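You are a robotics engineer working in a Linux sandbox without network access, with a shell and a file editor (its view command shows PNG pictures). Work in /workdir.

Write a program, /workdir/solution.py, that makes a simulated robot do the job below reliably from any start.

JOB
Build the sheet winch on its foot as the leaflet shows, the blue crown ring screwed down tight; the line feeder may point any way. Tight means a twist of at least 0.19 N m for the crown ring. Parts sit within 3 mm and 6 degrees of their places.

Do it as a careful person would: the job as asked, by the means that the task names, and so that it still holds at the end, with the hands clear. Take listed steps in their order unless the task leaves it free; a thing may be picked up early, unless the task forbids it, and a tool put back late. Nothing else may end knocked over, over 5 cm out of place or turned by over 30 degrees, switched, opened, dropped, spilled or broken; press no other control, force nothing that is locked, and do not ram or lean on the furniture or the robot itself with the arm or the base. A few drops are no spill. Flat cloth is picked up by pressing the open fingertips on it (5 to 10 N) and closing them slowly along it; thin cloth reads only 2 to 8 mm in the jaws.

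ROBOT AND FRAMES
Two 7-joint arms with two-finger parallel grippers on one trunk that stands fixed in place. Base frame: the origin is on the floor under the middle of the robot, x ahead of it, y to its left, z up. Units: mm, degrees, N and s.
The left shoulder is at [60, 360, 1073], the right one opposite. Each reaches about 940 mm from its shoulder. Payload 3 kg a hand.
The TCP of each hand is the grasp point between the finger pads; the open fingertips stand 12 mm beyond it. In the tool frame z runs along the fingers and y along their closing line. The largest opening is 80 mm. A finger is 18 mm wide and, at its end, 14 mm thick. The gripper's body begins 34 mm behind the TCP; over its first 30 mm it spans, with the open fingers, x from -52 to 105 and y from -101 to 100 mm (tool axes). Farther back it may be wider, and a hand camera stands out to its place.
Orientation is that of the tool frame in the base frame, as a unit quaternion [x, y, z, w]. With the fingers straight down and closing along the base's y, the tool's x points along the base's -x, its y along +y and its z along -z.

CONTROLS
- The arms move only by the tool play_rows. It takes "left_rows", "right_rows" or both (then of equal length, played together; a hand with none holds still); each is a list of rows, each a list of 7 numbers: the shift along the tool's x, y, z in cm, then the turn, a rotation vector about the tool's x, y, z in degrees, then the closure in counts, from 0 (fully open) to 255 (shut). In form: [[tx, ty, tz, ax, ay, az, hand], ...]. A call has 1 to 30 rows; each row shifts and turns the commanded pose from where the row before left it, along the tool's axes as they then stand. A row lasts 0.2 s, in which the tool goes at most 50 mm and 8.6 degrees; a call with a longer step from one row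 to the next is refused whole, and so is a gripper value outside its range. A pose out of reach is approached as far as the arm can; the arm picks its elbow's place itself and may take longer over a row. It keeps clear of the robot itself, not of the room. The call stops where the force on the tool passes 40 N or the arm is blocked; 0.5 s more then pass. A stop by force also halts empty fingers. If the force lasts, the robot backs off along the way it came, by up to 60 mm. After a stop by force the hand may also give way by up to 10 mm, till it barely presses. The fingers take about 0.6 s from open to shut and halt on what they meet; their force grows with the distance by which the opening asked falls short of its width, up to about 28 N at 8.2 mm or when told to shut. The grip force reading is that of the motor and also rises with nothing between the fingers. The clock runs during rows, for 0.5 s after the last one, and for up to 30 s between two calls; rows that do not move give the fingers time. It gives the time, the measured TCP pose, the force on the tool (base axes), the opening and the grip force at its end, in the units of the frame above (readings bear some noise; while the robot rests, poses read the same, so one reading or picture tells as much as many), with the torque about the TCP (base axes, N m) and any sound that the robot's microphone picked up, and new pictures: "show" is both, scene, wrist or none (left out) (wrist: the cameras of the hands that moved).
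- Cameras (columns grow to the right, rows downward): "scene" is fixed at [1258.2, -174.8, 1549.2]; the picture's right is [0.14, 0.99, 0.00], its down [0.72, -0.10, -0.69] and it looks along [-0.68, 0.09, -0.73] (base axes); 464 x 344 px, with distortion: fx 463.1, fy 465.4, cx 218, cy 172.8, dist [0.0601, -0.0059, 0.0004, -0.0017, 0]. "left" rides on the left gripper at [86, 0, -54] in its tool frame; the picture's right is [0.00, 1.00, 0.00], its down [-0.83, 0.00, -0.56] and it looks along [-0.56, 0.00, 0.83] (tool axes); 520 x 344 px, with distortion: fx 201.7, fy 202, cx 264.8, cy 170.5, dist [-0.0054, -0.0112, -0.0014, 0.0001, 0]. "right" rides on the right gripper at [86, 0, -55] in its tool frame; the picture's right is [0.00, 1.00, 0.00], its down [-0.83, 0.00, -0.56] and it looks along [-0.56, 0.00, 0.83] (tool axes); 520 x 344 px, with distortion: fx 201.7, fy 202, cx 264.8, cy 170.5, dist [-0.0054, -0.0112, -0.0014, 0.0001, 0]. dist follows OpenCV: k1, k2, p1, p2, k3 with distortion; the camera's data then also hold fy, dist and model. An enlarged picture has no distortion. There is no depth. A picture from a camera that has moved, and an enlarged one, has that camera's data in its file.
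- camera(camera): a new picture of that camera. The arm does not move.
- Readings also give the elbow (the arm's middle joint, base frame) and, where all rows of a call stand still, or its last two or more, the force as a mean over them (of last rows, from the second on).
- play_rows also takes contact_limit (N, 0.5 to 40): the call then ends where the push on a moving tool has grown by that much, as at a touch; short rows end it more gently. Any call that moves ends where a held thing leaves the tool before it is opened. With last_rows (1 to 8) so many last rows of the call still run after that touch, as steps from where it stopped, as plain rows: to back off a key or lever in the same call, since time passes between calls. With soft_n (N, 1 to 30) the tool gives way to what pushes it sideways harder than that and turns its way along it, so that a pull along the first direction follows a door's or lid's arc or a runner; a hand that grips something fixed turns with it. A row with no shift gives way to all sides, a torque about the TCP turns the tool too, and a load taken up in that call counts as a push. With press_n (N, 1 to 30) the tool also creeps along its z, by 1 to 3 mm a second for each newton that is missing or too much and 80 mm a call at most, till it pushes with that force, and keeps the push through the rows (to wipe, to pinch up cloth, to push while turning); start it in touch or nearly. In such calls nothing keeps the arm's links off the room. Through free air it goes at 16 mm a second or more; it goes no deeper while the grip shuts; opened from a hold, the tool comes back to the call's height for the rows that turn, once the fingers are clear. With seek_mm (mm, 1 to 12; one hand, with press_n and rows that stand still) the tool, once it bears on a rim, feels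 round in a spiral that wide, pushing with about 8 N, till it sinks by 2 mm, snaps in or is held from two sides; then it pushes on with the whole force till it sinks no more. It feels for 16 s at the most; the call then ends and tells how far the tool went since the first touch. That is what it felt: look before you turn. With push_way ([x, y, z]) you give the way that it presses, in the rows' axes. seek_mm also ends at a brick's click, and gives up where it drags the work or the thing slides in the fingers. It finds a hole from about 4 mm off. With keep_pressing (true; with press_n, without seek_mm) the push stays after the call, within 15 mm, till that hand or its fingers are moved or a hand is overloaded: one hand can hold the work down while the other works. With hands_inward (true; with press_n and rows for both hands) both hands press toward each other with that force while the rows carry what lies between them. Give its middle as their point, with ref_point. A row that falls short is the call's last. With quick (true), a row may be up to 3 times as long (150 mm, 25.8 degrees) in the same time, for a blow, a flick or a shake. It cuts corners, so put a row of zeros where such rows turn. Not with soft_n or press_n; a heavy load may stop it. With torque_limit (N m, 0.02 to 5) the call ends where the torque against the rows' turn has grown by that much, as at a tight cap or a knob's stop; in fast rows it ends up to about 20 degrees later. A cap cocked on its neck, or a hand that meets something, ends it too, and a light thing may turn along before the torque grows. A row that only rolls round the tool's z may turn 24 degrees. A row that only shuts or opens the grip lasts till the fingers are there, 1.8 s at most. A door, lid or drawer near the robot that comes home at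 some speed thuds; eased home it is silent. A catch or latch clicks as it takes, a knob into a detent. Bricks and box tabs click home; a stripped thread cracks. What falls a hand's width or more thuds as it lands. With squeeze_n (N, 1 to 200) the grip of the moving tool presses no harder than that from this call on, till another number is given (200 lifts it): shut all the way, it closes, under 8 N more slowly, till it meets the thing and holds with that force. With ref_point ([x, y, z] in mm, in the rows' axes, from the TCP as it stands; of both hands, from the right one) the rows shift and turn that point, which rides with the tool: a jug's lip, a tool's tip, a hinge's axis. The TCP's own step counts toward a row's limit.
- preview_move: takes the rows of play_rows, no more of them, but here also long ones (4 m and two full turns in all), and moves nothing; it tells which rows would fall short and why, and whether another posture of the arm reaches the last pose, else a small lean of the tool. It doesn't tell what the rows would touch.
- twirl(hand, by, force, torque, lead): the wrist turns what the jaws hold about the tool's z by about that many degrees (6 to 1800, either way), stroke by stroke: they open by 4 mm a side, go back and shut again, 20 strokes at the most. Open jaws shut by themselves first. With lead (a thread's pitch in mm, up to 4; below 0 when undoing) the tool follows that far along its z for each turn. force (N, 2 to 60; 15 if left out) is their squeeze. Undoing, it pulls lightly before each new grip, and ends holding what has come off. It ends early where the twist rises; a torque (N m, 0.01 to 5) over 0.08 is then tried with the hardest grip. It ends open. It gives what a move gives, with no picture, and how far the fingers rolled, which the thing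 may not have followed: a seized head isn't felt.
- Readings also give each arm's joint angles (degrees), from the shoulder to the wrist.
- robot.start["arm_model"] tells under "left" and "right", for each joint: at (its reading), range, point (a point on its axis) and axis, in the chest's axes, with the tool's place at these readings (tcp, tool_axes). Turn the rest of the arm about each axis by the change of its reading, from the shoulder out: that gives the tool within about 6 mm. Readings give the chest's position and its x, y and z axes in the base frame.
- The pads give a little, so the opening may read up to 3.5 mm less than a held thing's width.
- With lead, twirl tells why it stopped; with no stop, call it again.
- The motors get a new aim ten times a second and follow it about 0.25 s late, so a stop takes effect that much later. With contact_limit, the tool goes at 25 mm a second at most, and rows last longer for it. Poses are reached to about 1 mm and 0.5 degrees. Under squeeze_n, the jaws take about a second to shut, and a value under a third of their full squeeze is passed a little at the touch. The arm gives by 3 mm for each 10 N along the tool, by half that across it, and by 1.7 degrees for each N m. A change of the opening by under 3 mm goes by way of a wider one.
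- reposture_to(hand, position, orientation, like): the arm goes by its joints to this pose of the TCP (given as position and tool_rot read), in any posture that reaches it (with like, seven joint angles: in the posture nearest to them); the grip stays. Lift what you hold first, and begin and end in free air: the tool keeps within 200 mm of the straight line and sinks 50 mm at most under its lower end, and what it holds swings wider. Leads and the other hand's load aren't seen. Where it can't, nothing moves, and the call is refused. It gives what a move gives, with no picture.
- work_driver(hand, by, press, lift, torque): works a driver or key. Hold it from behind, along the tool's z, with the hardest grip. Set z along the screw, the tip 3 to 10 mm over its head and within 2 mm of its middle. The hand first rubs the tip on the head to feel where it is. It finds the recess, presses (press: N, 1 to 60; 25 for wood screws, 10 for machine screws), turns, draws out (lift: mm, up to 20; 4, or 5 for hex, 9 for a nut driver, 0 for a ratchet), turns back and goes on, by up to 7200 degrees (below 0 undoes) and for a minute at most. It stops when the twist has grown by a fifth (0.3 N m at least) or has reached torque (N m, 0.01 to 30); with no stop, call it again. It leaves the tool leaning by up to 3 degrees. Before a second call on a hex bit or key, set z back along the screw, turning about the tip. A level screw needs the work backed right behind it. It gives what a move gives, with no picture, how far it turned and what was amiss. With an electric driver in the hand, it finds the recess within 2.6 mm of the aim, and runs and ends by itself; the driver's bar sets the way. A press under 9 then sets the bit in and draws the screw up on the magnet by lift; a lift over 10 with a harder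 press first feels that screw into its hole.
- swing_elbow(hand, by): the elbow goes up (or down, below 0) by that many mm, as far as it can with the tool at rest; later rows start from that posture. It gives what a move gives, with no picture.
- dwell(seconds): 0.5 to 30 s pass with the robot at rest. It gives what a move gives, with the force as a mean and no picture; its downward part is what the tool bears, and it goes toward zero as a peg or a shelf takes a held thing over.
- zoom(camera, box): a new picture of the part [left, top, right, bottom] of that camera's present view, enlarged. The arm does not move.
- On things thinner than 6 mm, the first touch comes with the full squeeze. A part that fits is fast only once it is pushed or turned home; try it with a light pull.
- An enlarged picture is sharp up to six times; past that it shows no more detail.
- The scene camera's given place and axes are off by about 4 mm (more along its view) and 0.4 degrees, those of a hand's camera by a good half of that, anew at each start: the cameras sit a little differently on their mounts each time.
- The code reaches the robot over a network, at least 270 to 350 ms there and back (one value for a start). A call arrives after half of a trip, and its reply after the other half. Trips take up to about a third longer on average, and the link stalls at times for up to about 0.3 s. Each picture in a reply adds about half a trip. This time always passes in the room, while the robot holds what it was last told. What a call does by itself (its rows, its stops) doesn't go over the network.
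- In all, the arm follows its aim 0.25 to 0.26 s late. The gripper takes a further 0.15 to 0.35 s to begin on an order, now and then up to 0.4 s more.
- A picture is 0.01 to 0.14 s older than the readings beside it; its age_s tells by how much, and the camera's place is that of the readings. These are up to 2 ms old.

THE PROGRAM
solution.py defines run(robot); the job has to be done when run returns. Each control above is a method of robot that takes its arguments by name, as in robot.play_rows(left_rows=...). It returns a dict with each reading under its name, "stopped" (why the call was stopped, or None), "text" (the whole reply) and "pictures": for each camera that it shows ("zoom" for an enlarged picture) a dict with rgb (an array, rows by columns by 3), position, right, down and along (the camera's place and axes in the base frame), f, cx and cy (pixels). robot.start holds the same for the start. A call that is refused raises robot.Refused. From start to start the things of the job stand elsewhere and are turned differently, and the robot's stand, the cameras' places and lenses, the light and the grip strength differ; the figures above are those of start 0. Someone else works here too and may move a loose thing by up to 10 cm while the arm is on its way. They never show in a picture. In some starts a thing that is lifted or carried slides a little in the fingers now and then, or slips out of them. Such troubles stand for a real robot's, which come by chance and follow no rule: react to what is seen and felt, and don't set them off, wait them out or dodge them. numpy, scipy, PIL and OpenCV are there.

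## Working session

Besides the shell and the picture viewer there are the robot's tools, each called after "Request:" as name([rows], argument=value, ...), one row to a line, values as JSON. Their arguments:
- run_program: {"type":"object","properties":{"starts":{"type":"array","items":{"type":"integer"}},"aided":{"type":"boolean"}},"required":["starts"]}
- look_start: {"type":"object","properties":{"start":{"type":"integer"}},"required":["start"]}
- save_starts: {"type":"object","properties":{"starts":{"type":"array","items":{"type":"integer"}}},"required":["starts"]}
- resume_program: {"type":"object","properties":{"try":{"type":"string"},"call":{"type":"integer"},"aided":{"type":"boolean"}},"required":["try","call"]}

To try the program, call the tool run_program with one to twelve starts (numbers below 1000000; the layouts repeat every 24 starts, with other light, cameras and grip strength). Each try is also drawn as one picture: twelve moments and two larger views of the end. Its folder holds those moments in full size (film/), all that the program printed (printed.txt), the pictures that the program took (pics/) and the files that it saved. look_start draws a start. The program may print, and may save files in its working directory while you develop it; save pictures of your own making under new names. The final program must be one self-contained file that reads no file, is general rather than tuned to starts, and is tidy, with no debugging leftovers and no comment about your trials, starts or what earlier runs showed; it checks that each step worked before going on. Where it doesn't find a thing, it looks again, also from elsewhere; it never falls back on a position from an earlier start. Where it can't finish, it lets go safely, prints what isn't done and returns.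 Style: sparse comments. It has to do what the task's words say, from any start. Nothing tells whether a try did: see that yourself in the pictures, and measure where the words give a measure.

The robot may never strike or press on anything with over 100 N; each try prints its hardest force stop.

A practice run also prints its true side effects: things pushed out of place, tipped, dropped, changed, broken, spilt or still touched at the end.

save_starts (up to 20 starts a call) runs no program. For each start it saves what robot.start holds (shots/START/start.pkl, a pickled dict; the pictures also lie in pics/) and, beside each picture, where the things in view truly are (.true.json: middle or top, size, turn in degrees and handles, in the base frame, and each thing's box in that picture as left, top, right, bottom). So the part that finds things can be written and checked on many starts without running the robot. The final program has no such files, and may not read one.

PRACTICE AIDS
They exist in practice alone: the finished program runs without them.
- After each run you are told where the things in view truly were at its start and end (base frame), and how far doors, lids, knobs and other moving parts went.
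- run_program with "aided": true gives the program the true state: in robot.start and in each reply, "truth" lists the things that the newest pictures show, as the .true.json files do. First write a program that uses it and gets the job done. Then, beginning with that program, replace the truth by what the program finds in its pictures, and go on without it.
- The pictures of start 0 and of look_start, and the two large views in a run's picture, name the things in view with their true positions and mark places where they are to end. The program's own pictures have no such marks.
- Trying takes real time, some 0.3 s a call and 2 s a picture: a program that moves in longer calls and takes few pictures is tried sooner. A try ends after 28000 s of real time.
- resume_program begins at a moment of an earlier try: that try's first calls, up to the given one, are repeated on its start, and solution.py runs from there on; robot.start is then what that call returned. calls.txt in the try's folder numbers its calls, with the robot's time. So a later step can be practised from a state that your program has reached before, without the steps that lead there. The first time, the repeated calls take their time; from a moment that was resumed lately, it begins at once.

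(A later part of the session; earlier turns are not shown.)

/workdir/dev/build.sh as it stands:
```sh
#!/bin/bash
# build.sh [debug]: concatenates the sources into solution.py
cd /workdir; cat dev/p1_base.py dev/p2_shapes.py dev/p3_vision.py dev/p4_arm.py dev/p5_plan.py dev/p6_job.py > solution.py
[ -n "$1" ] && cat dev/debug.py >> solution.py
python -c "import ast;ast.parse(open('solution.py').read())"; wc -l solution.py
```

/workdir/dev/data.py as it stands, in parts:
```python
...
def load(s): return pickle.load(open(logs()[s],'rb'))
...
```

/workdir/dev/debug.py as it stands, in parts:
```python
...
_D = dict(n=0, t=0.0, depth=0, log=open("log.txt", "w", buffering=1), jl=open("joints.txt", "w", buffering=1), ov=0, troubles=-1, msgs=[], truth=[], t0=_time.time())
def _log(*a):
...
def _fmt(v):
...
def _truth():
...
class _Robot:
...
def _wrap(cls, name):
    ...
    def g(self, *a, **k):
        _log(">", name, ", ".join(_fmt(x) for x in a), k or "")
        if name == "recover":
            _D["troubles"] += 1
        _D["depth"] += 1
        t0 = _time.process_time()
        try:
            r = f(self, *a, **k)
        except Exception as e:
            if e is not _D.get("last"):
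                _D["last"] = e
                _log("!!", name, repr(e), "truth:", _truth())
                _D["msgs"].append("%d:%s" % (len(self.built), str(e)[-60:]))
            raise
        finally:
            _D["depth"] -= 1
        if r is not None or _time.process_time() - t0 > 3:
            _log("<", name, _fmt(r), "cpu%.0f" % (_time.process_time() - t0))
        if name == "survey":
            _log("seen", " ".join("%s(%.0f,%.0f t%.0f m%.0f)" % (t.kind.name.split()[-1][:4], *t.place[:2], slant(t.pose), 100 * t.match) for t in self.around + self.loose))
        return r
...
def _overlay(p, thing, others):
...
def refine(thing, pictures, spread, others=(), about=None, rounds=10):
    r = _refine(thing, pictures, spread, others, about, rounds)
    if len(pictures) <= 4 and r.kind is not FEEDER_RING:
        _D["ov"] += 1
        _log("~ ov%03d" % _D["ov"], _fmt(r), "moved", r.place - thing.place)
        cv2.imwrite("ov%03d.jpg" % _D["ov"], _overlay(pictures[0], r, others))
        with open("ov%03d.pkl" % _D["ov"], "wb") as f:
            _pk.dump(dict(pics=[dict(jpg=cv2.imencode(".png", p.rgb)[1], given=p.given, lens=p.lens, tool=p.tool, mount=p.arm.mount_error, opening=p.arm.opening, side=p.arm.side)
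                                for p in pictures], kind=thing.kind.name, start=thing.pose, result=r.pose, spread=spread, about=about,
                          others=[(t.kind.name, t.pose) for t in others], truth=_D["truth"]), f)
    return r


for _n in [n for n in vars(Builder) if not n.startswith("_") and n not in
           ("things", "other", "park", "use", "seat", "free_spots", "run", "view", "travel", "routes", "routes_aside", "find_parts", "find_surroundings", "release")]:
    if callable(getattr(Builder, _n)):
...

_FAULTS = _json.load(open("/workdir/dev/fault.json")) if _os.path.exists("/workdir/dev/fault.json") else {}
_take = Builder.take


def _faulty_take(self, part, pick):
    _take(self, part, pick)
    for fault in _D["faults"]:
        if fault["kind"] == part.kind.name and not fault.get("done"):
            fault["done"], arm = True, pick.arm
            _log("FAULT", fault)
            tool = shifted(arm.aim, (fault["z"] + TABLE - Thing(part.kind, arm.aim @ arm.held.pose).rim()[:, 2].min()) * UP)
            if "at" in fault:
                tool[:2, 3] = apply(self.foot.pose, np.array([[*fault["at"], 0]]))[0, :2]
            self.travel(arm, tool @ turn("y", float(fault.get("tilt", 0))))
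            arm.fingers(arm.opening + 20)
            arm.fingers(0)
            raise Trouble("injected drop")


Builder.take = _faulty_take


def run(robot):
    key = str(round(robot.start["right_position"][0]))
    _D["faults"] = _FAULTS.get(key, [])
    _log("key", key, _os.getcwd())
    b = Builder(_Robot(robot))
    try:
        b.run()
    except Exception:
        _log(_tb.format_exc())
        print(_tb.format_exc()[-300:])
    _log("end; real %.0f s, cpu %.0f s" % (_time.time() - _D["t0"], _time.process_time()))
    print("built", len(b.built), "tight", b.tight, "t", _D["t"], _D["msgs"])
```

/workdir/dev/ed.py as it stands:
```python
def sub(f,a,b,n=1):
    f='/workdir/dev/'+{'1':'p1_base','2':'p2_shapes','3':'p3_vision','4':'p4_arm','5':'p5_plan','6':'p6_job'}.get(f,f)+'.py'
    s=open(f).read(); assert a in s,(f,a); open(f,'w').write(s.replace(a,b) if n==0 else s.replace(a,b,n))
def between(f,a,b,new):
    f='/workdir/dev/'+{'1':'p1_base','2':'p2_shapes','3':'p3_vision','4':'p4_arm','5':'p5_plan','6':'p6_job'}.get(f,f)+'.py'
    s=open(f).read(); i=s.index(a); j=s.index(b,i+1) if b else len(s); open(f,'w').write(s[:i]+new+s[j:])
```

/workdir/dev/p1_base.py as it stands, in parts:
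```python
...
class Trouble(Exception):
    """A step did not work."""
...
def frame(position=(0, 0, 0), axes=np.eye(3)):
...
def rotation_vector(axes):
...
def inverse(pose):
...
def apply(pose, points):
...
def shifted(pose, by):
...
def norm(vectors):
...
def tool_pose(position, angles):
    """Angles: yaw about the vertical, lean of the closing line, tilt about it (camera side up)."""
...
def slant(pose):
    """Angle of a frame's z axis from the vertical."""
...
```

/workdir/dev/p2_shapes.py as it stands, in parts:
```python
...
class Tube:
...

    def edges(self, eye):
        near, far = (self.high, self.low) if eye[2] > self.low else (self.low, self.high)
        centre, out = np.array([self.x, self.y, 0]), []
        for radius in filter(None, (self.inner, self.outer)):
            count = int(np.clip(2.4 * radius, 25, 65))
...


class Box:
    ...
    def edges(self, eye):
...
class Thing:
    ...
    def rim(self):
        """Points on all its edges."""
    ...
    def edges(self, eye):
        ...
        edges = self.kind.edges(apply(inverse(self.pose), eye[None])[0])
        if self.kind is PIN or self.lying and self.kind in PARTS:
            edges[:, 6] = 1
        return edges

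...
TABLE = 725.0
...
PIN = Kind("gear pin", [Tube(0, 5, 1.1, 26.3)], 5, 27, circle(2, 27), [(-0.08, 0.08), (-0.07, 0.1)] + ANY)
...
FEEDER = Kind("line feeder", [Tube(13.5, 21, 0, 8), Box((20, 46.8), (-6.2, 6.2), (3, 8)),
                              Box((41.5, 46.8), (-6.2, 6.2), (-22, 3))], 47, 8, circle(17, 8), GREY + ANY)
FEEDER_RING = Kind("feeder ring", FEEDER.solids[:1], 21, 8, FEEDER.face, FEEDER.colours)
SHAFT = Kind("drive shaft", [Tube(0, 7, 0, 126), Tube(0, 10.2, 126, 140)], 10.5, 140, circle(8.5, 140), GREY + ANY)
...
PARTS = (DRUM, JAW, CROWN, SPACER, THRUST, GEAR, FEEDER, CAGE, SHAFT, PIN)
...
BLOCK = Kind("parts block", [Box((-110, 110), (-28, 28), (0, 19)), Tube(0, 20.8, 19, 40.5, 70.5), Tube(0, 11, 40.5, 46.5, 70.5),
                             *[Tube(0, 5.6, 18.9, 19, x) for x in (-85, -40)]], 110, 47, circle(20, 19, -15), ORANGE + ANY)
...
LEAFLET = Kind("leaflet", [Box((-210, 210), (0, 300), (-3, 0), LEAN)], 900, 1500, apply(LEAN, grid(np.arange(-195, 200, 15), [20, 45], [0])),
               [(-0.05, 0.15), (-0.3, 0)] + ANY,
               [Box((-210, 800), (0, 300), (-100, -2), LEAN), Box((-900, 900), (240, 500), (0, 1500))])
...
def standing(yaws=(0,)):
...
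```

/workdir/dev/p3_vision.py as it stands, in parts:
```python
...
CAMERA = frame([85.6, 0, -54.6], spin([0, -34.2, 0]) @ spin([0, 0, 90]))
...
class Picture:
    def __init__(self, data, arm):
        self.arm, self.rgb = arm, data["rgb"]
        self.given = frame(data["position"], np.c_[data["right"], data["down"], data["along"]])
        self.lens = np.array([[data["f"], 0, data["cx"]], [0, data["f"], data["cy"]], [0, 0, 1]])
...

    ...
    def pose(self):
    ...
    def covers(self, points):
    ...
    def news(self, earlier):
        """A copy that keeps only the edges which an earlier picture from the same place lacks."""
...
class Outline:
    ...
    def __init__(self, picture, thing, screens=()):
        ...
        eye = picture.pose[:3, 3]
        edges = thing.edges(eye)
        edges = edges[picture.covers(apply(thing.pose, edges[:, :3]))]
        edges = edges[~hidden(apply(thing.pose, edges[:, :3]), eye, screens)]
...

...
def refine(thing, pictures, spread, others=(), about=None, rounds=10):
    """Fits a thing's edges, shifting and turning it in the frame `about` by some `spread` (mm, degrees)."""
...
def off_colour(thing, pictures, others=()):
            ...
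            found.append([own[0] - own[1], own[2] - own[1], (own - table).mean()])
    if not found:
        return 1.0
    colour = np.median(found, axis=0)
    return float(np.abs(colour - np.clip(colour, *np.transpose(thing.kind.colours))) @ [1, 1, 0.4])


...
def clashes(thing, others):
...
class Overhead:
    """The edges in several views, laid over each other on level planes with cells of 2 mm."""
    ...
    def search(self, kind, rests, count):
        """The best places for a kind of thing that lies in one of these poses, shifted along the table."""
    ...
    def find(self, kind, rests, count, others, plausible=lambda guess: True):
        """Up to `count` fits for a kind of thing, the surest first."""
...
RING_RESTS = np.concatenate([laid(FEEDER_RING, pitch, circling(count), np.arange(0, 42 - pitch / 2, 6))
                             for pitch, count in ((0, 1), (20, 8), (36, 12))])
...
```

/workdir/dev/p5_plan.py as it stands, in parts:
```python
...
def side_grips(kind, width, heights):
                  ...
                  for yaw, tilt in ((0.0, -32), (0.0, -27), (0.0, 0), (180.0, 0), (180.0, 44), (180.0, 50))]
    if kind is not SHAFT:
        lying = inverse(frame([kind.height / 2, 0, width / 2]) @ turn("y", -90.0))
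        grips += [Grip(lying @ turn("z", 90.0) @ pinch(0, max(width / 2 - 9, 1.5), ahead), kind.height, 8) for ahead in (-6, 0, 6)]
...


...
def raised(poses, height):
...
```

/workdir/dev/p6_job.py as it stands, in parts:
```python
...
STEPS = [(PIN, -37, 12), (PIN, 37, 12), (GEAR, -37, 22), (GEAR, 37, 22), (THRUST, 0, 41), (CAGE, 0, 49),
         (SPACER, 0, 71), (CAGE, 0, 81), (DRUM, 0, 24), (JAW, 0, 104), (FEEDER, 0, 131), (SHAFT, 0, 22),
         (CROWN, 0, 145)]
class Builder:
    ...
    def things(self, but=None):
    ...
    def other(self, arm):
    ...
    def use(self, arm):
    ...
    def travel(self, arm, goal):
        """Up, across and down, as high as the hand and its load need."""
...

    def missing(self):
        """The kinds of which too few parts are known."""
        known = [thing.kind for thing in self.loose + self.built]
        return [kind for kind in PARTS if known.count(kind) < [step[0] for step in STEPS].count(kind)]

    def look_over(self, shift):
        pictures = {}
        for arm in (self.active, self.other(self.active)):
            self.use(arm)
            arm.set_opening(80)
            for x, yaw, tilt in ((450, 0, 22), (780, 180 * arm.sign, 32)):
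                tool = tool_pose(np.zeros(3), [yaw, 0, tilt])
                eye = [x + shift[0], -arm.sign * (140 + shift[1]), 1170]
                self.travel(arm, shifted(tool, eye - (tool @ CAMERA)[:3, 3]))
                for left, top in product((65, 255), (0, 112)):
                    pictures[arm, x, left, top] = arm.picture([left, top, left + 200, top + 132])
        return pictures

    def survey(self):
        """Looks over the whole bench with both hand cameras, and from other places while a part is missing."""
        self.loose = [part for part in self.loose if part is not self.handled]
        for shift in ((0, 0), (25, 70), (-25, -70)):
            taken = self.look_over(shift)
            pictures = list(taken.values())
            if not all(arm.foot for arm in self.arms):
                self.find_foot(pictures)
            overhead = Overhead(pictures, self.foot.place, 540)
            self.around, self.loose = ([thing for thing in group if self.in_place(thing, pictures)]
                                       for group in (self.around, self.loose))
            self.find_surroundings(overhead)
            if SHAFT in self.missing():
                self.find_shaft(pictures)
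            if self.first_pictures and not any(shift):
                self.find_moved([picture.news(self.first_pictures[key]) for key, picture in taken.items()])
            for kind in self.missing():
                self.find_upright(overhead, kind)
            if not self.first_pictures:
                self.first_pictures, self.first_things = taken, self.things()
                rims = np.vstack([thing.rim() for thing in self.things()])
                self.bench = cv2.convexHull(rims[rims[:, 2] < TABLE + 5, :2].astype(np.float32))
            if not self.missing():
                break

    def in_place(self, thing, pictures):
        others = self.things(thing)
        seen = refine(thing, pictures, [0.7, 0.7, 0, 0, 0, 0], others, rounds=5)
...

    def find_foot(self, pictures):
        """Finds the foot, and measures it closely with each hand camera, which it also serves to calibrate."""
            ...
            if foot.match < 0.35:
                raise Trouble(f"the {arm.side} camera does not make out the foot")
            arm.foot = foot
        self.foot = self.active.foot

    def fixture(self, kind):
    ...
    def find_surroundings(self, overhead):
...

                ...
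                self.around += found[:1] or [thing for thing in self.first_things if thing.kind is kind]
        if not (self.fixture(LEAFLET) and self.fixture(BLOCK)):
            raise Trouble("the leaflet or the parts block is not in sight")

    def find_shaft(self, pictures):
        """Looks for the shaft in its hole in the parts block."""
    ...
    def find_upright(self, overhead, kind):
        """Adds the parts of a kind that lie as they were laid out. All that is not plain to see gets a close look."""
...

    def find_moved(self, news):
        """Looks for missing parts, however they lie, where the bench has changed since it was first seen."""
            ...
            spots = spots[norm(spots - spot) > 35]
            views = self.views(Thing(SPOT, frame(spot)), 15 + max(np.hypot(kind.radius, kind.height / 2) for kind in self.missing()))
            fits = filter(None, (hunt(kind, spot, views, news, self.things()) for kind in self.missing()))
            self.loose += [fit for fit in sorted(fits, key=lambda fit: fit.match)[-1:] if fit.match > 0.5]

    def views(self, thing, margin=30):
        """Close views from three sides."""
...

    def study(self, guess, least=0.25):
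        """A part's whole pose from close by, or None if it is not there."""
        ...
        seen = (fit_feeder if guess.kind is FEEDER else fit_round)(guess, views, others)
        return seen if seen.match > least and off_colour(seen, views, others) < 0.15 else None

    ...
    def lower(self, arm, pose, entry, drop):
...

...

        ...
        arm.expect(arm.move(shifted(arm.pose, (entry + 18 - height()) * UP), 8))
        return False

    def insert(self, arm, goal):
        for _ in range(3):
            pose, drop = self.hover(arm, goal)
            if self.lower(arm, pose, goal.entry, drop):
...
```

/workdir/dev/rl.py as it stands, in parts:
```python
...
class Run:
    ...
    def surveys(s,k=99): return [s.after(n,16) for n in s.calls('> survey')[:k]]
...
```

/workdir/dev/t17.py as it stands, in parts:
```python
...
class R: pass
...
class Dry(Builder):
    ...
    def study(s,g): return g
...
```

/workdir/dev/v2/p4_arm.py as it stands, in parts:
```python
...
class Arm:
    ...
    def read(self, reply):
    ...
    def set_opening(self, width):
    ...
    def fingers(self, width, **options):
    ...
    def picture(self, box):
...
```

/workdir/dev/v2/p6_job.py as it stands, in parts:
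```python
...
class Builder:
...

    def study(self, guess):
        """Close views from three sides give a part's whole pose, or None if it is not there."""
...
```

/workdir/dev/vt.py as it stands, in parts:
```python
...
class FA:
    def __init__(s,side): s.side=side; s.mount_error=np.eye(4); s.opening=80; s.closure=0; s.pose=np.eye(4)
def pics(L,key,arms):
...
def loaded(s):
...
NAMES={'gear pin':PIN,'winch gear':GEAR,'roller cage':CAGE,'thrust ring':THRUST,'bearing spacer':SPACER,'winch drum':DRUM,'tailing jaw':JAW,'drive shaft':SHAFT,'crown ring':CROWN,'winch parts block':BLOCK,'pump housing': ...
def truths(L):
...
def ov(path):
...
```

```bash
cd /workdir; cat > /tmp/e.py <<'E'
exec(open('/workdir/dev/ed.py').read())
between('6','    def look_over','    def in_place','''    def look_over(self, shift):
        pictures = {}
        for arm in (self.active, self.other(self.active)):
            self.use(arm)
            arm.set_opening(80)
            for x, yaw, tilt in ((450, 0, 22), (780, 180 * arm.sign, 32)):
                tool = tool_pose(np.zeros(3), [yaw, 0, tilt])
                eye = (x + shift[0], -arm.sign * (140 + shift[1]), 1170)
                self.travel(arm, shifted(tool, eye - (tool @ CAMERA)[:3, 3]))
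                for left, top in product((65, 255), (0, 112)):
                    pictures[eye, left, top] = arm.picture([left, top, left + 200, top + 132])
        return pictures

    def survey(self):
        """Looks over the whole bench with both hand cameras, and from other places while something is missing."""
        self.loose = [part for part in self.loose if part is not self.handled]
        for shift in ((0, 0), (25, 70), (-25, -70)):
            taken = self.look_over(shift)
            pictures = list(taken.values())
            if not (all(arm.foot for arm in self.arms) or self.find_foot(pictures)):
                continue
            overhead = Overhead(pictures, self.foot.place, 540)
            self.around, self.loose = ([thing for thing in group if self.in_place(thing, pictures)]
                                       for group in (self.around, self.loose))
            if not self.find_surroundings(overhead):
                continue
            if SHAFT in self.missing():
                self.find_shaft(pictures)
            if taken.keys() == self.first_pictures.keys():
                self.find_moved([picture.news(self.first_pictures[key]) for key, picture in taken.items()])
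            for kind in dict.fromkeys(self.missing()):
                self.find_upright(overhead, kind)
            if not self.first_pictures:
                self.first_pictures, self.first_things = taken, self.things()
                rims = np.vstack([thing.rim() for thing in self.things()])
                self.bench = cv2.convexHull(rims[rims[:, 2] < TABLE + 5, :2].astype(np.float32))
            if not self.missing():
                return
        if not self.first_pictures:
            raise Trouble("the foot, the leaflet or the parts block is not in sight")

''')
between('6','    def missing(self):','    def look_over','''    def missing(self):
        """The kind of each part whose place is not known."""
        needed, known = [step[0] for step in STEPS], [thing.kind for thing in self.loose + self.built]
        return [kind for kind in PARTS for _ in range(needed.count(kind) - known.count(kind))]

''')
sub('6','''        if not found:
            raise Trouble("the foot is not in sight")
''','''        if not found:
            return False
''')
sub('6','''                raise Trouble(f"the {arm.side} camera does not make out the foot")
            arm.foot = foot
        self.foot = self.active.foot
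''','''                return False
            arm.foot = foot
        self.foot = self.active.foot
        return True
''')
sub('6','''        if not (self.fixture(LEAFLET) and self.fixture(BLOCK)):
            raise Trouble("the leaflet or the parts block is not in sight")
''','''        return self.fixture(LEAFLET) and self.fixture(BLOCK)
''')
between('6','        if kind is not SHAFT:\n            for guess in overhead','    def find_moved','''        count = self.missing().count(kind) * (kind is not SHAFT)
        guesses = overhead.find(kind, RING_RESTS if kind is FEEDER else standing(), count + 3, self.things()) if count else []
        sure = [guess for guess in guesses[:count] if guess.match > 0.36 and kind is not FEEDER and not self.first_pictures]
        self.loose += sure
        studied = []
        for guess in guesses:
            if len(sure) + sum(part.match > 0.42 for part in studied) < count and not clashes(guess, sure + studied):
                studied += filter(None, [self.study(guess)])
        self.loose += sorted(studied, key=lambda part: -part.match)[:count - len(sure)]

''')
sub('6','def study(self, guess, least=0.25):','def study(self, guess):')
sub('6','seen.match > least and','seen.match > 0.27 and')
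sub('6','for kind in self.missing()))\n            self.loose +=','for kind in set(self.missing())))\n            self.loose +=')

s=open('/workdir/dev/debug.py').read()
i=s.index('_FAULTS = _json'); s=s[:i]+'''_FAULTS = _json.load(open("/workdir/dev/fault.json")) if _os.path.exists("/workdir/dev/fault.json") else {}
_take, _hunt, _newness = Builder.take, hunt, newness


def _dump(p):
    return dict(jpg=cv2.imencode(".png", p.rgb)[1], given=p.given, lens=p.lens, tool=p.tool, mount=p.arm.mount_error, opening=p.arm.opening, side=p.arm.side)


def hunt(kind, spot, views, news, others):
    t0 = _time.process_time()
    _D["quiet"] = True
    r = _hunt(kind, spot, views, news, others)
    _D["quiet"] = False
    _D["ov"] += 1
    _log("hunt ov%03d" % _D["ov"], kind.name, spot, "->", _fmt(r), r and r.centre, "cpu%.0f" % (_time.process_time() - t0), "truth:", _truth())
    if r:
        cv2.imwrite("ov%03d.jpg" % _D["ov"], _overlay(views[0], r, others))
    with open("ov%03d.pkl" % _D["ov"], "wb") as f:
        near = [p for p in news if p.covers(spot[None])[0]]
        _pk.dump(dict(pics=[_dump(p) for p in views], news=[dict(_dump(p), field=p.fields[0].astype(np.float16)) for p in near], kind=kind.name, spot=spot, start=frame(spot),
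                      result=r.pose if r else frame(spot), others=[(t.kind.name, t.pose) for t in others], truth=_D["truth"]), f)
    return r


def newness(spots, news, explained):
    r = _newness(spots, news, explained)
    _log("newness", spots[r.argmax()], "%.2f" % r.max())
    return r


def _faulty_take(self, part, pick):
    _take(self, part, pick)
    step = str(len(self.built))
    if step in _D["faults"] and part.kind is STEPS[len(self.built)][0]:
        share, arm = _D["faults"].pop(step), pick.arm
        tool = raised(arm.aim, 900 + max(part.kind.height - 20, 0))
        tool[:2, 3] += share * (self.foot.place - tool[:3, 3])[:2]
        _log("FAULT", part.kind.name, share, tool[:3, 3])
        self.travel(arm, tool)
        arm.fingers(min(arm.opening + 12, 80))
        arm.fingers(0)
        raise Trouble("injected drop")


Builder.take = _faulty_take


class _Enough(Exception):
    pass


_advance = Builder.advance


def _limited(self):
    if len(self.built) >= _D["faults"].get("stop", 99):
        raise _Enough()
    return _advance(self)


Builder.advance = _limited
_recover = Builder.recover


def _bounded(self):
    _D.setdefault("rec", []).append(len(self.built))
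    if _D["rec"].count(len(self.built)) > 5:
        raise _Enough()
    return _recover(self)


Builder.recover = _bounded


def run(robot):
    key = _os.getcwd().split("start")[-1].strip("/")
    _D["faults"] = _FAULTS.get(key, {})
    _log("key", key, _os.getcwd())
    b = Builder(_Robot(robot))
    try:
        b.run()
    except _Enough:
        pass
    except Exception:
        _log(_tb.format_exc())
        print(_tb.format_exc()[-300:])
    _log("end; real %.0f s, cpu %.0f s" % (_time.time() - _D["t0"], _time.process_time()))
    print("built", len(b.built), "tight", b.tight, "t", _D["t"], _D["msgs"])
'''
s=s.replace("if len(pictures) <= 4 and r.kind is not FEEDER_RING:","if 0 < len(pictures) <= 4 and r.kind is not FEEDER_RING and not _D.get('quiet'):")
s=s.replace('"find_parts", "find_surroundings", "release")','"find_upright", "find_surroundings", "release", "missing", "fixture", "in_place", "find_shaft", "look_over")')
s=s.replace('str(e)[-60:]','str(e)[-45:]')
open('/workdir/dev/debug.py','w').write(s)
E
python /tmp/e.py; bash dev/build.sh debug; grep -h ' key ' runs/021_start2/log.txt; cat dev/t17.py | head -40
```

```text
1804 solution.py
   0.0 #0    key 593 /workdir/runs/021_start2
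# offline dry run of the planner: t17.py start...   (env LYING=kindname,yaw lays one part down)
exec(open('/workdir/dev/vt.py').read())
for f in ('p4_arm','p5_plan','p6_job'): exec(compile(open('/workdir/dev/%s.py'%f).read(),f,'exec'))
import os
class R: pass
FOOTS={5:(750,-10,90),10:(750,-10,90),15:(750,-10,90),6:(610,150,0),19:(610,150,0),16:(610,100,0)}
F=pickle.load(open('/workdir/tmp/feed.pkl','rb'))
class Dry(Builder):
    out=None
    def take(s,part,pick):
        s.active=pick.arm; s.tried.append(pick); s.loose.remove(part); pick.arm.held=Thing(part.kind,inverse(pick.grip.tool)); pick.arm.opening=pick.grip.width-1
        s.out.append('%s %s%.0f t%.0f%s'%(part.kind.name.split()[-1][:3],pick.arm.side[0],pick.cost,pick.arm.angles(pick.tool)[2],'!'*(pick.grip.play<9)))
    def hover(s,arm,goal):
        costs,(drop,)=goal.costs(arm,arm.held.kind,[arm.grip()],s.things()); pose=goal.poses[costs.argmin()]
        s.out[-1]+='>%.0f'%costs.min()+(' d%d'%drop if drop else '')+(' ASIDE t%.0f %s'%(slant(pose),pose[:2,3].round()) if not goal.entry else ''); return pose,drop
    def lower(s,*a): return True
    def release(s,arm): arm.held=None
    def set_down(s,arm,pose): arm.held=None
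    def study(s,g): return g
    def seated(s,*a): return True
def world(s):
    L=load(s); r=R(); r.start=L['start']; B=Dry(r); B.out=[]; x,y,a=FOOTS.get(s,(610,50,0)); B.foot=Thing(FOOT,frame([x,y,TABLE])@turn('z',float(a)))
    for arm in B.arms: arm.foot=B.foot
    T=truths(L)
    if s==10: T.append(dict(name='leaflet',centre=[1074,24],yaw=-90))
    for t in T:
        if t['name']=='leaflet': B.around.append(Thing(LEAFLET,frame([*t['centre'][:2],TABLE])@turn('z',float(t['yaw']))@frame([0,-96,0])))
        elif t['name']=='line feeder': B.loose.append(Thing(FEEDER,F[s]))
        elif t['name'] in NAMES: th=true_thing(t); (B.loose if th.kind in GRIPS else B.around).append(th)
    rims=np.vstack([t.rim() for t in B.things()]); B.bench=cv2.convexHull(rims[rims[:,2]<TABLE+5,:2].astype(np.float32))
    return B
def dry(B,upto=13):
    n=0
    while len(B.built)<upto:
        k=len(B.built); n+=1
        try:
            if n>5: raise Trouble('loop')
            B.advance()
        except Trouble as e:
            part=[t for t in B.loose if t.kind is STEPS[k][0]][0]; B.out.append('FAIL %s @%s'%(e,part.place[:2].round())); B.loose.remove(part); B.built.append(Thing(part.kind,B.seat(B.active).poses[0]))
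```

```bash
cd /workdir; cat > dev/t20.py <<'E'
# offline survey: t20.py starts (or run names)
__name__='x'; exec(open('/workdir/dev/t17.py').read()); exec(open('/workdir/dev/rl.py').read().split('\n',2)[2])
for a in sys.argv[1:]:
    s=int(a.split('start')[-1]); L,arms=loaded(s); P=pics(L,'survey',arms); t0=time.time(); T=truths(L); r=R(); r.start=L['start']; B=Dry(r); B.foot=arms['right'].foot
    if 'start' in a: P=Run(a).surveys(1)[0]
    st=[]
    def study(g):
        c={FEEDER:[13,0,-7.5]}.get(g.kind,[0,0,0]); d=min([norm(apply(g.pose,np.array([c]))[0,:2]-t['centre'][:2]) for t in T if NAMES.get(t['name']) is g.kind]+[999])
        st.append('%s %.2f t%.0f %s'%(g.kind.name.split()[-1][:4],g.match,slant(g.pose),'ok' if d<12 else 'FALSE')); return Thing(g.kind,g.pose,.5) if d<12 else None
    B.study=study; B.views=lambda *a:(st.append('shaftviews'),P)[1]; O=Overhead(P,B.foot.place,540)
    if not B.find_surroundings(O): print('no surroundings')
    B.find_shaft(P)
    for k in dict.fromkeys(B.missing()): B.find_upright(O,k)
    out=[]
    for x in B.around+B.loose:
        c={LEAFLET:[0,96,0],FEEDER:[13,0,-7.5]}.get(x.kind,[0,0,0]); d=min([norm(apply(x.pose,np.array([c]))[0,:2]-t['centre'][:2]) for t in T if NAMES.get(t['name'],LEAFLET) is x.kind]+[999])
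        out.append('%s%.0f%s%s'%(x.kind.name.split()[-1][:3],100*x.match,'' if d<4 else '!%d'%d,'' if B.in_place(x,P) else '?'))
    print(s,len(B.loose),' '.join(out),'|',st,'%.0fs'%(time.time()-t0),flush=True)
E
(python dev/t20.py 021_start15 0 2 3 4 5 6 > tmp/a.txt 2>&1 & python dev/t20.py 9 10 11 13 15 16 17 19 > tmp/b.txt 2>&1; wait); cat tmp/a.txt tmp/b.txt
```

```text
15 13 lea64!4 blo54 hou42!8 sha47 dru49 jaw58 rin61 spa59 rin64 gea42 gea37 fee50 cag44 cag43 pin66 pin47 | ['feed 0.40 t164 ok'] 21s
0 13 lea62 blo51 hou42!999 sha46 dru51 jaw55 rin60 spa64 rin58 gea57 gea48 fee50 cag38 cag37 pin47 pin37 | ['feed 0.51 t19 ok'] 19s
2 13 lea67 blo51 hou46!999 sha53 dru56 jaw58 rin66 spa61 rin77 gea62 gea60 fee50 cag59 cag54 pin39 pin39 | ['feed 0.56 t21 ok'] 19s
3 12 lea77 blo55 hou42!999 sha56 dru62 jaw59 rin51 spa69 rin75 gea56 gea42 fee50 cag56 cag54 pin52 | ['feed 0.61 t20 ok', 'pin 0.23 t0 FALSE', 'pin 0.24 t0 FALSE'] 19s
4 13 lea70 blo42 hou41!999 sha48 dru50 jaw55 rin64 spa64 rin70 gea54 gea50 fee50 cag61 cag56 pin46 pin45 | ['feed 0.50 t19 ok'] 19s
5 13 lea68!4 blo53 hou50!8 sha55 dru58 jaw58 rin62 spa62 rin68 gea40 gea39 fee50 cag47 cag43 pin47 pin38 | ['feed 0.50 t179 ok'] 21s
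6 13 lea77 blo56 hou45!9 sha33 dru48 jaw54 rin65 spa65 rin36 gea47 gea46 fee50 cag56 cag51 pin41 pin50 | ['shaftviews', 'feed 0.35 t24 ok', 'pin 0.32 t0 ok'] 19s
9 13 lea70 blo53 hou41!999 sha47 dru55 jaw57 rin63 spa55 rin61 gea54 gea50 fee50 cag58 cag39 pin43 pin50 | ['feed 0.44 t149 ok', 'pin 0.29 t0 ok'] 21s
10 12 lea74!708 blo54 hou48!8 dru56 jaw51 rin63 spa58 rin69 gea42 gea41 fee50 cag56 cag45 pin49 pin46 | ['shaftviews', 'feed 0.38 t21 ok'] 20s
11 13 lea58 blo49 hou50!999 sha54 dru61 jaw56 rin70 spa60 rin71 gea47 gea45 fee50 cag68 cag54 pin51 pin46 | ['feed 0.58 t20 ok'] 19s
13 13 lea72 blo52 hou45!999 sha55 dru56 jaw56 rin66 spa61 rin71 gea54 gea52 fee50 cag57 cag55 pin39 pin38 | ['feed 0.59 t4 ok'] 18s
15 12 lea67!4 blo50 hou43!8 dru48 jaw60 rin59 spa58 rin63 gea38 gea50 fee50 cag49 cag39 pin61 pin43 | ['shaftviews', 'gear 0.34 t0 ok', 'feed 0.54 t7 ok'] 19s
16 12 lea71!4 blo49 hou48!8 dru56 jaw59 rin68 spa59 rin68 gea61 gea58 fee50 cag52 cag46 pin50 pin45 | ['shaftviews', 'feed 0.51 t34 ok'] 19s
17 13 lea76 blo59 hou48!999 sha53 dru64 jaw61 rin66 spa61 rin74 gea56 gea51 fee50 cag46 cag42 pin41 pin50 | ['feed 0.46 t23 ok', 'pin 0.34 t0 FALSE', 'pin 0.32 t0 ok'] 20s
19 13 lea71 blo64 hou41!7 sha57 dru52 jaw54 rin61 spa66 rin60 gea64 gea61 fee50 cag62 cag51 pin53 pin46 | ['feed 0.55 t10 ok'] 18s
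```

```bash
cd /workdir; cat > /tmp/e.py <<'E'
exec(open('/workdir/dev/ed.py').read())
sub('2','''        if self.kind is PIN or self.lying and self.kind in PARTS:
            edges[:, 6] = 1
        return edges''','''        if in_air or self.lying and self.kind in PARTS:
            edges[:, 6] = 1
        return edges''')
sub('2','''    def edges(self, eye):
        """Rows of middle, direction and weight, in its own frame."""''','''    def edges(self, eye, in_air=False):
        """Rows of middle, direction and weight, in its own frame. Lower edges are faint where it stands."""''')
sub('3','''        edges = thing.edges(eye)
''','''        edges = thing.edges(eye, picture.holding)
''')
sub('3','''        self.arm, self.rgb = arm, data["rgb"]
''','''        self.arm, self.rgb, self.holding = arm, data["rgb"], bool(arm.held)
''')
sub('vt','s.closure=0; s.pose=np.eye(4)','s.closure=0; s.pose=np.eye(4); s.held=None')
E
python /tmp/e.py; cat > dev/t31.py <<'E'
exec(open('/workdir/dev/vt.py').read())
import glob,os,re
res={}
for r in sorted(glob.glob('/workdir/runs/02[1]*_start*')+glob.glob('/workdir/runs/019*')):
    L=open(r+'/log.txt').read().split('\n')
    for i,l in enumerate(L):
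        m=re.search(r'ov(\d+) ',l)
        if m and 'look_in_hand' in L[i-1] and '> ' in L[i-1]:
            d=ov(r+'/ov%s.pkl'%m.group(1)); k=d['thing'].kind; p=d['P'][0]
            if k is PIN: continue
            b=Thing(k,d['start']); piv=d['about']; y=1.*(k is FEEDER)
            for e in (False,True):
                p.holding=e
                n=refine(b,[p],[.6,.3,.5,.5,.7,y],d['things'],piv,10); w=refine(b,[p],[.6,.3,3,1+y,3.5,y],d['things'],piv,14)
                x=inverse(piv)@n.pose@inverse(b.pose)@piv
                res.setdefault((k.name,e),[]).append([n.match,w.match-n.match,x[0,3],x[2,3],rotation_vector(x[:3,:3])[1]])
for k,v in res.items():
    v=np.array(v); print(k,len(v),'match %.2f min %.2f gain max %.2f'%(v[:,0].mean(),v[:,0].min(),v[:,1].max()),v[:,2:].mean(0),v[:,2:].std(0))
E
(python dev/t31.py > tmp/a.txt 2>&1 & python dev/t20.py 3 6 9 17 0 > tmp/b.txt 2>&1; wait); cat tmp/a.txt tmp/b.txt
```

```text
('gear', False) 12 match 0.31 min 0.24 gain max 0.02 [-0.16  0.08 -0.32] [0.3  0.45 0.83]
('gear', True) 12 match 0.30 min 0.24 gain max 0.06 [ 0.18 -0.18 -0.82] [0.49 0.57 0.98]
('thrust ring', False) 7 match 0.58 min 0.50 gain max 0.00 [ 0.36 -0.17 -0.5 ] [0.37 0.29 0.34]
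('thrust ring', True) 7 match 0.56 min 0.48 gain max 0.00 [ 0.51 -0.23 -0.64] [0.32 0.32 0.28]
('roller cage', False) 10 match 0.46 min 0.36 gain max 0.00 [ 0.46 -0.48 -0.6 ] [0.34 0.34 0.76]
('roller cage', True) 10 match 0.46 min 0.36 gain max 0.01 [ 0.5  -0.48 -1.11] [0.25 0.26 0.37]
('bearing spacer', False) 6 match 0.61 min 0.54 gain max 0.00 [ 0.15  0.06 -0.79] [0.3  0.32 0.35]
('bearing spacer', True) 6 match 0.60 min 0.55 gain max 0.02 [ 0.57 -0.34 -1.57] [0.37 0.46 0.44]
('drum', False) 5 match 0.56 min 0.52 gain max 0.00 [ 0.03  0.16 -0.03] [0.24 0.27 0.16]
('drum', True) 5 match 0.50 min 0.46 gain max 0.00 [-0.29  0.26  0.12] [0.49 0.34 0.23]
('tailing jaw', False) 7 match 0.48 min 0.46 gain max 0.00 [-0.2   0.19 -0.54] [0.43 0.29 0.46]
('tailing jaw', True) 7 match 0.47 min 0.44 gain max 0.00 [-0.11  0.07 -0.65] [0.48 0.33 0.49]
('line feeder', False) 7 match 0.45 min 0.20 gain max 0.16 [0.23 0.25 0.18] [0.68 0.81 1.13]
('line feeder', True) 7 match 0.42 min 0.20 gain max 0.16 [0.05 0.34 0.33] [0.62 0.83 1.14]
('drive shaft', False) 3 match 0.53 min 0.45 gain max 0.00 [ 0.72 -0.44  0.63] [0.49 0.23 0.11]
('drive shaft', True) 3 match 0.48 min 0.43 gain max 0.00 [ 0.57 -0.29  0.59] [0.44 0.21 0.11]
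('crown ring', False) 3 match 0.60 min 0.59 gain max 0.00 [-0.02 -0.01  0.02] [0.5  0.27 0.13]
('crown ring', True) 3 match 0.55 min 0.54 gain max 0.00 [-0.07  0.15  0.15] [0.45 0.23 0.19]
3 13 lea77 blo55 hou42!999 sha56 dru62 jaw59 rin51 spa69 rin75 gea56 gea42 fee50 cag56 cag54 pin54 pin44 | ['feed 0.61 t20 ok'] 20s
6 13 lea77 blo56 hou45!9 sha33 dru48 jaw54 rin65 spa65 rin36 gea47 gea46 fee50 cag56 cag51 pin47 pin38 | ['shaftviews', 'feed 0.35 t24 ok'] 18s
9 13 lea70 blo53 hou41!999 sha47 dru55 jaw57 rin63 spa55 rin61 gea54 gea50 fee50 cag58 cag39 pin44 pin50 | ['feed 0.44 t149 ok', 'pin 0.32 t0 ok'] 19s
17 13 lea76 blo59 hou48!999 sha53 dru64 jaw61 rin66 spa61 rin74 gea56 gea51 fee50 cag46 cag42 pin52 pin50 | ['feed 0.46 t23 ok', 'pin 0.34 t0 ok'] 18s
0 13 lea62 blo51 hou42!999 sha46 dru51 jaw55 rin60 spa64 rin58 gea57 gea48 fee50 cag38 cag37 pin49 pin39 | ['feed 0.51 t19 ok'] 18s
```

```bash
cd /workdir; cat > /tmp/e.py <<'E'
exec(open('/workdir/dev/ed.py').read())
sub('2','if in_air or self.lying and self.kind in PARTS:','if self.lying and self.kind in PARTS or held and self.kind is PIN:')
sub('2','''    def edges(self, eye, in_air=False):
        """Rows of middle, direction and weight, in its own frame. Lower edges are faint where it stands."""''','''    def edges(self, eye, held=False):
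        """Rows of middle, direction and weight, in its own frame."""''')
E
python /tmp/e.py; bash dev/build.sh debug; cat > dev/fault.json <<'E'
{"2": {"0": 0.3, "3": 0.6, "5": 0.4, "11": 0.5},
 "3": {"1": 0.5, "4": 0.6, "8": 0.3, "10": 0.4},
 "4": {"0": 0.7, "7": 0.6, "9": 0.5, "12": 0.6},
 "5": {"1": 0.2, "2": 0.8, "6": 0.5, "11": 0.2},
 "15": {"0": 0.5, "5": 0.7, "10": 0.6},
 "11": {"0": 0, "1": 0.6, "7": 0.2, "11": 0.7}}
E
```

```text
1804 solution.py
```

Request:
run_program(starts=[2,3,4,5,11,15], aided=true)

```text
start 2: the program ran to its end; ended at 3075 s after 1188 calls; force stops 0; side effects: none; picture: runs/022_start2/film.png
truly, at the start (base frame, mm): gear pin middle [729.0, -44.0, 738.0], turned -132.0 degrees; winch gear middle [448.0, 65.0, 732.0], turned 173.0 degrees; roller cage middle [365.0, -25.0, 736.0], turned -167.0 degrees; gear pin middle [595.0, -69.0, 738.0], turned 73.0 degrees; winch gear middle [404.0, 235.0, 732.0], turned 92.0 degrees; roller cage middle [444.0, -23.0, 736.0], turned -59.0 degrees; thrust ring middle [488.0, 183.0, 729.0], turned -139.0 degrees; bearing spacer middle [322.0, 229.0, 730.0], turned 58.0 degrees; winch drum middle [797.0, 138.0, 765.0], turned -55.0 degrees; tailing jaw middle [828.0, -31.0, 739.0], turned -29.0 degrees; line feeder middle [339.0, -107.0, 730.0], turned -79.0 degrees; drive shaft middle [620.0, -110.0, 799.0], turned 0.0 degrees; crown ring middle [847.0, -132.0, 734.0], turned 78.0 degrees; leaflet middle [658.0, 374.0, 858.0], turned -1.0 degrees; winch parts block middle [610.0, -110.0, 748.0], turned 0.0 degrees
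truly, at the end (base frame, mm): gear pin middle [781.0, -41.0, 730.0], turned -3.0 degrees; winch gear middle [448.0, 65.0, 732.0], turned 173.0 degrees; roller cage middle [365.0, -25.0, 736.0], turned -167.0 degrees; gear pin middle [573.0, 50.0, 750.0], turned 121.0 degrees; winch gear middle [404.0, 235.0, 732.0], turned 92.0 degrees; roller cage middle [444.0, -23.0, 736.0], turned -59.0 degrees; thrust ring middle [488.0, 183.0, 729.0], turned -139.0 degrees; bearing spacer middle [322.0, 229.0, 730.0], turned 58.0 degrees; winch drum middle [797.0, 138.0, 765.0], turned -55.0 degrees; tailing jaw middle [828.0, -31.0, 739.0], turned -29.0 degrees; line feeder middle [380.0, 139.0, 730.0], turned -49.0 degrees; drive shaft middle [620.0, -110.0, 799.0], turned 0.0 degrees; crown ring middle [847.0, -132.0, 734.0], turned 78.0 degrees; winch parts block middle [610.0, -110.0, 748.0], turned 0.0 degrees
built 1 tight False t 3073.9 ['0:injected drop', '1:the gear pin is not in sight', '1:the gear pin is not in sight', '1:the gear pin is not in sight', '1:the gear pin is not in sight', '1:the gear pin is not in sight', '1:the gear pin is not in sight']

start 3: the program ran to its end; ended at 454 s after 233 calls; force stops 0; side effects: none; picture: runs/022_start3/film.png
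truly, at the start (base frame, mm): gear pin middle [649.0, 140.0, 738.0], turned -52.0 degrees; winch gear middle [340.0, -150.0, 732.0], turned -172.0 degrees; roller cage middle [536.0, 200.0, 736.0], turned 167.0 degrees; gear pin middle [781.0, -131.0, 738.0], turned -35.0 degrees; winch gear middle [424.0, 170.0, 732.0], turned 172.0 degrees; roller cage middle [398.0, -72.0, 736.0], turned 2.0 degrees; thrust ring middle [370.0, 22.0, 729.0], turned -16.0 degrees; bearing spacer middle [463.0, -25.0, 730.0], turned 64.0 degrees; winch drum middle [805.0, 143.0, 765.0], turned -114.0 degrees; tailing jaw middle [804.0, -11.0, 739.0], turned -10.0 degrees; line feeder middle [440.0, 96.0, 730.0], turned -85.0 degrees; drive shaft middle [633.0, -128.0, 799.0], turned 9.0 degrees; crown ring middle [860.0, -132.0, 734.0], turned 110.0 degrees; leaflet middle [620.0, 351.0, 858.0], turned 3.0 degrees; winch parts block middle [623.0, -130.0, 748.0], turned 9.0 degrees
truly, at the end (base frame, mm): gear pin middle [573.0, 50.0, 750.0], turned -60.0 degrees; winch gear middle [340.0, -150.0, 732.0], turned -172.0 degrees; roller cage middle [536.0, 200.0, 736.0], turned 167.0 degrees; gear pin middle [585.0, 30.0, 752.0], turned 64.0 degrees; winch gear middle [424.0, 170.0, 732.0], turned 172.0 degrees; roller cage middle [398.0, -72.0, 736.0], turned 2.0 degrees; thrust ring middle [370.0, 22.0, 729.0], turned -16.0 degrees; bearing spacer middle [463.0, -25.0, 730.0], turned 64.0 degrees; winch drum middle [805.0, 143.0, 765.0], turned -114.0 degrees; tailing jaw middle [804.0, -11.0, 739.0], turned -10.0 degrees; line feeder middle [440.0, 96.0, 730.0], turned -85.0 degrees; drive shaft middle [633.0, -128.0, 799.0], turned 9.0 degrees; crown ring middle [860.0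, -132.0, 734.0], turned 110.0 degrees; leaflet middle [620.0, 351.0, 858.0], turned 3.0 degrees; pump housing middle [985.0, 2.0, 753.0], turned 0.0 degrees; winch parts block middle [623.0, -130.0, 748.0], turned 9.0 degrees
built 1 tight False t 452.1 ['0:l; the commanded pose is now the measured one', '1:no grip suits the gear pin', '1:no grip suits the gear pin', '1:no grip suits the gear pin', '1:no grip suits the gear pin', '1:no grip suits the gear pin', '1:no grip suits the gear pin']

start 4: the program ran to its end; ended at 1102 s after 471 calls; force stops 0; side effects: none; picture: runs/022_start4/film.png
truly, at the start (base frame, mm): gear pin middle [408.0, 48.0, 738.0], turned 178.0 degrees; winch gear middle [329.0, 90.0, 732.0], turned -40.0 degrees; roller cage middle [427.0, -29.0, 736.0], turned -172.0 degrees; gear pin middle [481.0, -12.0, 738.0], turned 117.0 degrees; winch gear middle [436.0, -125.0, 732.0], turned -100.0 degrees; roller cage middle [457.0, 174.0, 736.0], turned 97.0 degrees; thrust ring middle [543.0, 208.0, 729.0], turned 177.0 degrees; bearing spacer middle [467.0, 51.0, 730.0], turned 119.0 degrees; winch drum middle [812.0, 133.0, 765.0], turned -19.0 degrees; tailing jaw middle [791.0, -123.0, 739.0], turned 4.0 degrees; line feeder middle [643.0, 215.0, 730.0], turned -89.0 degrees; drive shaft middle [614.0, -109.0, 799.0], turned 0.0 degrees; crown ring middle [828.0, -22.0, 734.0], turned 11.0 degrees; leaflet middle [676.0, 367.0, 858.0], turned -2.0 degrees; winch parts block middle [604.0, -109.0, 748.0], turned 0.0 degrees
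truly, at the end (base frame, mm): gear pin middle [573.0, 50.0, 750.0], turned 136.0 degrees; winch gear middle [329.0, 90.0, 732.0], turned -40.0 degrees; roller cage middle [427.0, -29.0, 736.0], turned -172.0 degrees; gear pin middle [583.0, -63.0, 730.0], turned -177.0 degrees; winch gear middle [436.0, -125.0, 732.0], turned -100.0 degrees; roller cage middle [457.0, 174.0, 736.0], turned 97.0 degrees; thrust ring middle [543.0, 208.0, 729.0], turned 177.0 degrees; bearing spacer middle [467.0, 51.0, 730.0], turned 119.0 degrees; winch drum middle [812.0, 133.0, 765.0], turned -19.0 degrees; tailing jaw middle [791.0, -123.0, 739.0], turned 4.0 degrees; line feeder middle [408.0, 109.0, 730.0], turned 161.0 degrees; drive shaft middle [614.0, -109.0, 799.0], turned 0.0 degrees; crown ring middle [828.0, -22.0, 734.0], turned 11.0 degrees; leaflet middle [676.0, 367.0, 858.0], turned -2.0 degrees; winch parts block middle [604.0, -109.0, 748.0], turned 0.0 degrees; pump housing middle [985.0, 2.0, 753.0], turned 0.0 degrees
built 1 tight False t 1100.2 ['0:injected drop', '1:the gear pin is not in sight', '1:no grip suits the gear pin', '1:no grip suits the gear pin', '1:no grip suits the gear pin', '1:no grip suits the gear pin', '1:no grip suits the gear pin']

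start 5: the program ran to its end; ended at 1838 s after 792 calls; force stops 0; side effects: wn drum is still touched; picture: runs/022_start5/film.png
truly, at the start (base frame, mm): gear pin middle [554.0, 244.0, 738.0], turned 143.0 degrees; winch gear middle [852.0, 222.0, 732.0], turned 97.0 degrees; roller cage middle [747.0, 208.0, 736.0], turned 126.0 degrees; gear pin middle [792.0, 139.0, 738.0], turned 135.0 degrees; winch gear middle [560.0, 164.0, 732.0], turned -118.0 degrees; roller cage middle [604.0, 290.0, 736.0], turned 12.0 degrees; thrust ring middle [662.0, 148.0, 729.0], turned -102.0 degrees; bearing spacer middle [856.0, 300.0, 730.0], turned -155.0 degrees; winch drum middle [822.0, -187.0, 765.0], turned -113.0 degrees; tailing jaw middle [668.0, -206.0, 739.0], turned -86.0 degrees; line feeder middle [620.0, -8.0, 740.0], turned 104.0 degrees; drive shaft middle [572.0, -67.0, 799.0], turned -92.0 degrees; crown ring middle [530.0, -249.0, 734.0], turned -81.0 degrees; winch parts block middle [573.0, -57.0, 748.0], turned -92.0 degrees; pump housing middle [702.0, -385.0, 753.0], turned -90.0 degrees; housing nut middle [590.0, -490.0, 739.0], turned -90.0 degrees
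truly, at the end (base frame, mm): gear pin middle [750.0, 27.0, 750.0], turned 66.0 degrees; winch gear middle [590.0, 108.0, 732.0], turned -123.0 degrees; roller cage middle [749.0, -10.0, 785.0], turned -167.0 degrees; winch gear middle [709.0, 25.0, 754.0], turned -117.0 degrees; roller cage middle [749.0, -10.0, 817.0], turned -22.0 degrees; thrust ring middle [750.0, -10.0, 770.0], turned -96.0 degrees; bearing spacer middle [750.0, -10.0, 801.0], turned -172.0 degrees; winch drum middle [646.0, 176.0, 969.0], turned -173.0 degrees; tailing jaw middle [668.0, -206.0, 739.0], turned -86.0 degrees; line feeder middle [620.0, -8.0, 740.0], turned 104.0 degrees; drive shaft middle [572.0, -67.0, 799.0], turned -92.0 degrees; crown ring middle [530.0, -249.0, 734.0], turned -81.0 degrees; winch parts block middle [573.0, -57.0, 748.0], turned -92.0 degrees
built 8 tight False t 1837.6 ['0:l; the commanded pose is now the measured one', '0:the left arm fell short', '1:injected drop', '2:injected drop', '3:the left arm fell short', '6:injected drop', '8:the drum does not go into its place', '8:the drum does not go into its place', '8:the drum does not go into its place', '8:the drum does not go into its place', '8:the left arm fell short', '8:the left arm fell short']

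start 11: the program ran to its end; ended at 1904 s after 810 calls; force stops 0; side effects: none; picture: runs/022_start11/film.png
truly, at the start (base frame, mm): gear pin middle [444.0, -140.0, 738.0], turned 152.0 degrees; winch gear middle [361.0, -175.0, 732.0], turned 135.0 degrees; roller cage middle [429.0, 284.0, 736.0], turned 115.0 degrees; gear pin middle [586.0, -63.0, 738.0], turned 101.0 degrees; winch gear middle [366.0, -103.0, 732.0], turned 0.0 degrees; roller cage middle [331.0, 56.0, 736.0], turned -83.0 degrees; thrust ring middle [417.0, 163.0, 729.0], turned -158.0 degrees; bearing spacer middle [517.0, 167.0, 730.0], turned -159.0 degrees; winch drum middle [835.0, 73.0, 765.0], turned -6.0 degrees; tailing jaw middle [435.0, 13.0, 739.0], turned -115.0 degrees; line feeder middle [473.0, 141.0, 730.0], turned -53.0 degrees; drive shaft middle [625.0, -137.0, 799.0], turned -4.0 degrees; crown ring middle [813.0, -125.0, 734.0], turned 47.0 degrees; leaflet middle [695.0, 318.0, 858.0], turned -2.0 degrees; winch parts block middle [615.0, -136.0, 748.0], turned -4.0 degrees
truly, at the end (base frame, mm): gear pin middle [647.0, 50.0, 750.0], turned -57.0 degrees; roller cage middle [610.0, 51.0, 817.0], turned 169.0 degrees; gear pin middle [573.0, 50.0, 750.0], turned 148.0 degrees; thrust ring middle [610.0, 50.0, 770.0], turned -141.0 degrees; bearing spacer middle [610.0, 50.0, 801.0], turned -155.0 degrees; winch drum middle [611.0, 51.0, 789.0], turned -2.0 degrees; tailing jaw middle [610.0, 51.0, 842.0], turned -114.0 degrees; line feeder middle [622.0, 52.0, 849.0], turned 9.0 degrees; drive shaft middle [602.0, -156.0, 750.0], turned 169.0 degrees; crown ring middle [610.0, 50.0, 875.0], turned 54.0 degrees
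built 13 tight True t 1903.8 ['0:injected drop', '1:the gear pin is not in sight', '1:injected drop', '1:the gear pin is not where it was', '7:injected drop', '11:injected drop']

start 15: the program ran to its end; ended at 1355 s after 594 calls; force stops 0; side effects: none; picture: runs/022_start15/film.png
truly, at the start (base frame, mm): gear pin middle [751.0, -142.0, 738.0], turned 22.0 degrees; winch gear middle [567.0, 163.0, 732.0], turned -127.0 degrees; roller cage middle [714.0, 131.0, 736.0], turned 117.0 degrees; gear pin middle [829.0, -143.0, 738.0], turned 98.0 degrees; winch gear middle [616.0, 259.0, 732.0], turned -60.0 degrees; roller cage middle [690.0, 275.0, 736.0], turned -42.0 degrees; thrust ring middle [787.0, 182.0, 729.0], turned 75.0 degrees; bearing spacer middle [880.0, 157.0, 730.0], turned 82.0 degrees; winch drum middle [842.0, -236.0, 765.0], turned -82.0 degrees; tailing jaw middle [673.0, -256.0, 739.0], turned 3.0 degrees; line feeder middle [833.0, 52.0, 736.0], turned 50.0 degrees; drive shaft middle [593.0, -3.0, 799.0], turned -90.0 degrees; crown ring middle [581.0, -244.0, 734.0], turned -64.0 degrees; pump housing middle [702.0, -385.0, 753.0], turned -90.0 degrees; housing nut middle [590.0, -490.0, 739.0], turned -90.0 degrees; winch parts block middle [593.0, 7.0, 748.0], turned -90.0 degrees
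truly, at the end (base frame, mm): gear pin middle [750.0, 26.0, 751.0], turned 159.0 degrees; winch gear middle [750.0, -48.0, 754.0], turned 149.0 degrees; roller cage middle [750.0, -10.0, 785.0], turned 21.0 degrees; gear pin middle [750.0, -48.0, 751.0], turned -101.0 degrees; winch gear middle [750.0, 26.0, 754.0], turned -6.0 degrees; roller cage middle [750.0, -10.0, 817.0], turned -72.0 degrees; thrust ring middle [750.0, -10.0, 770.0], turned 98.0 degrees; bearing spacer middle [751.0, -10.0, 801.0], turned 58.0 degrees; winch drum middle [751.0, -11.0, 789.0], turned -87.0 degrees; tailing jaw middle [750.0, -11.0, 842.0], turned 9.0 degrees; line feeder middle [759.0, -20.0, 849.0], turned -44.0 degrees; drive shaft middle [749.0, -10.0, 817.0], turned -156.0 degrees; crown ring middle [750.0, -10.0, 875.0], turned -57.0 degrees
built 13 tight True t 1354.9 ['0:injected drop', '5:injected drop', '10:injected drop']
```

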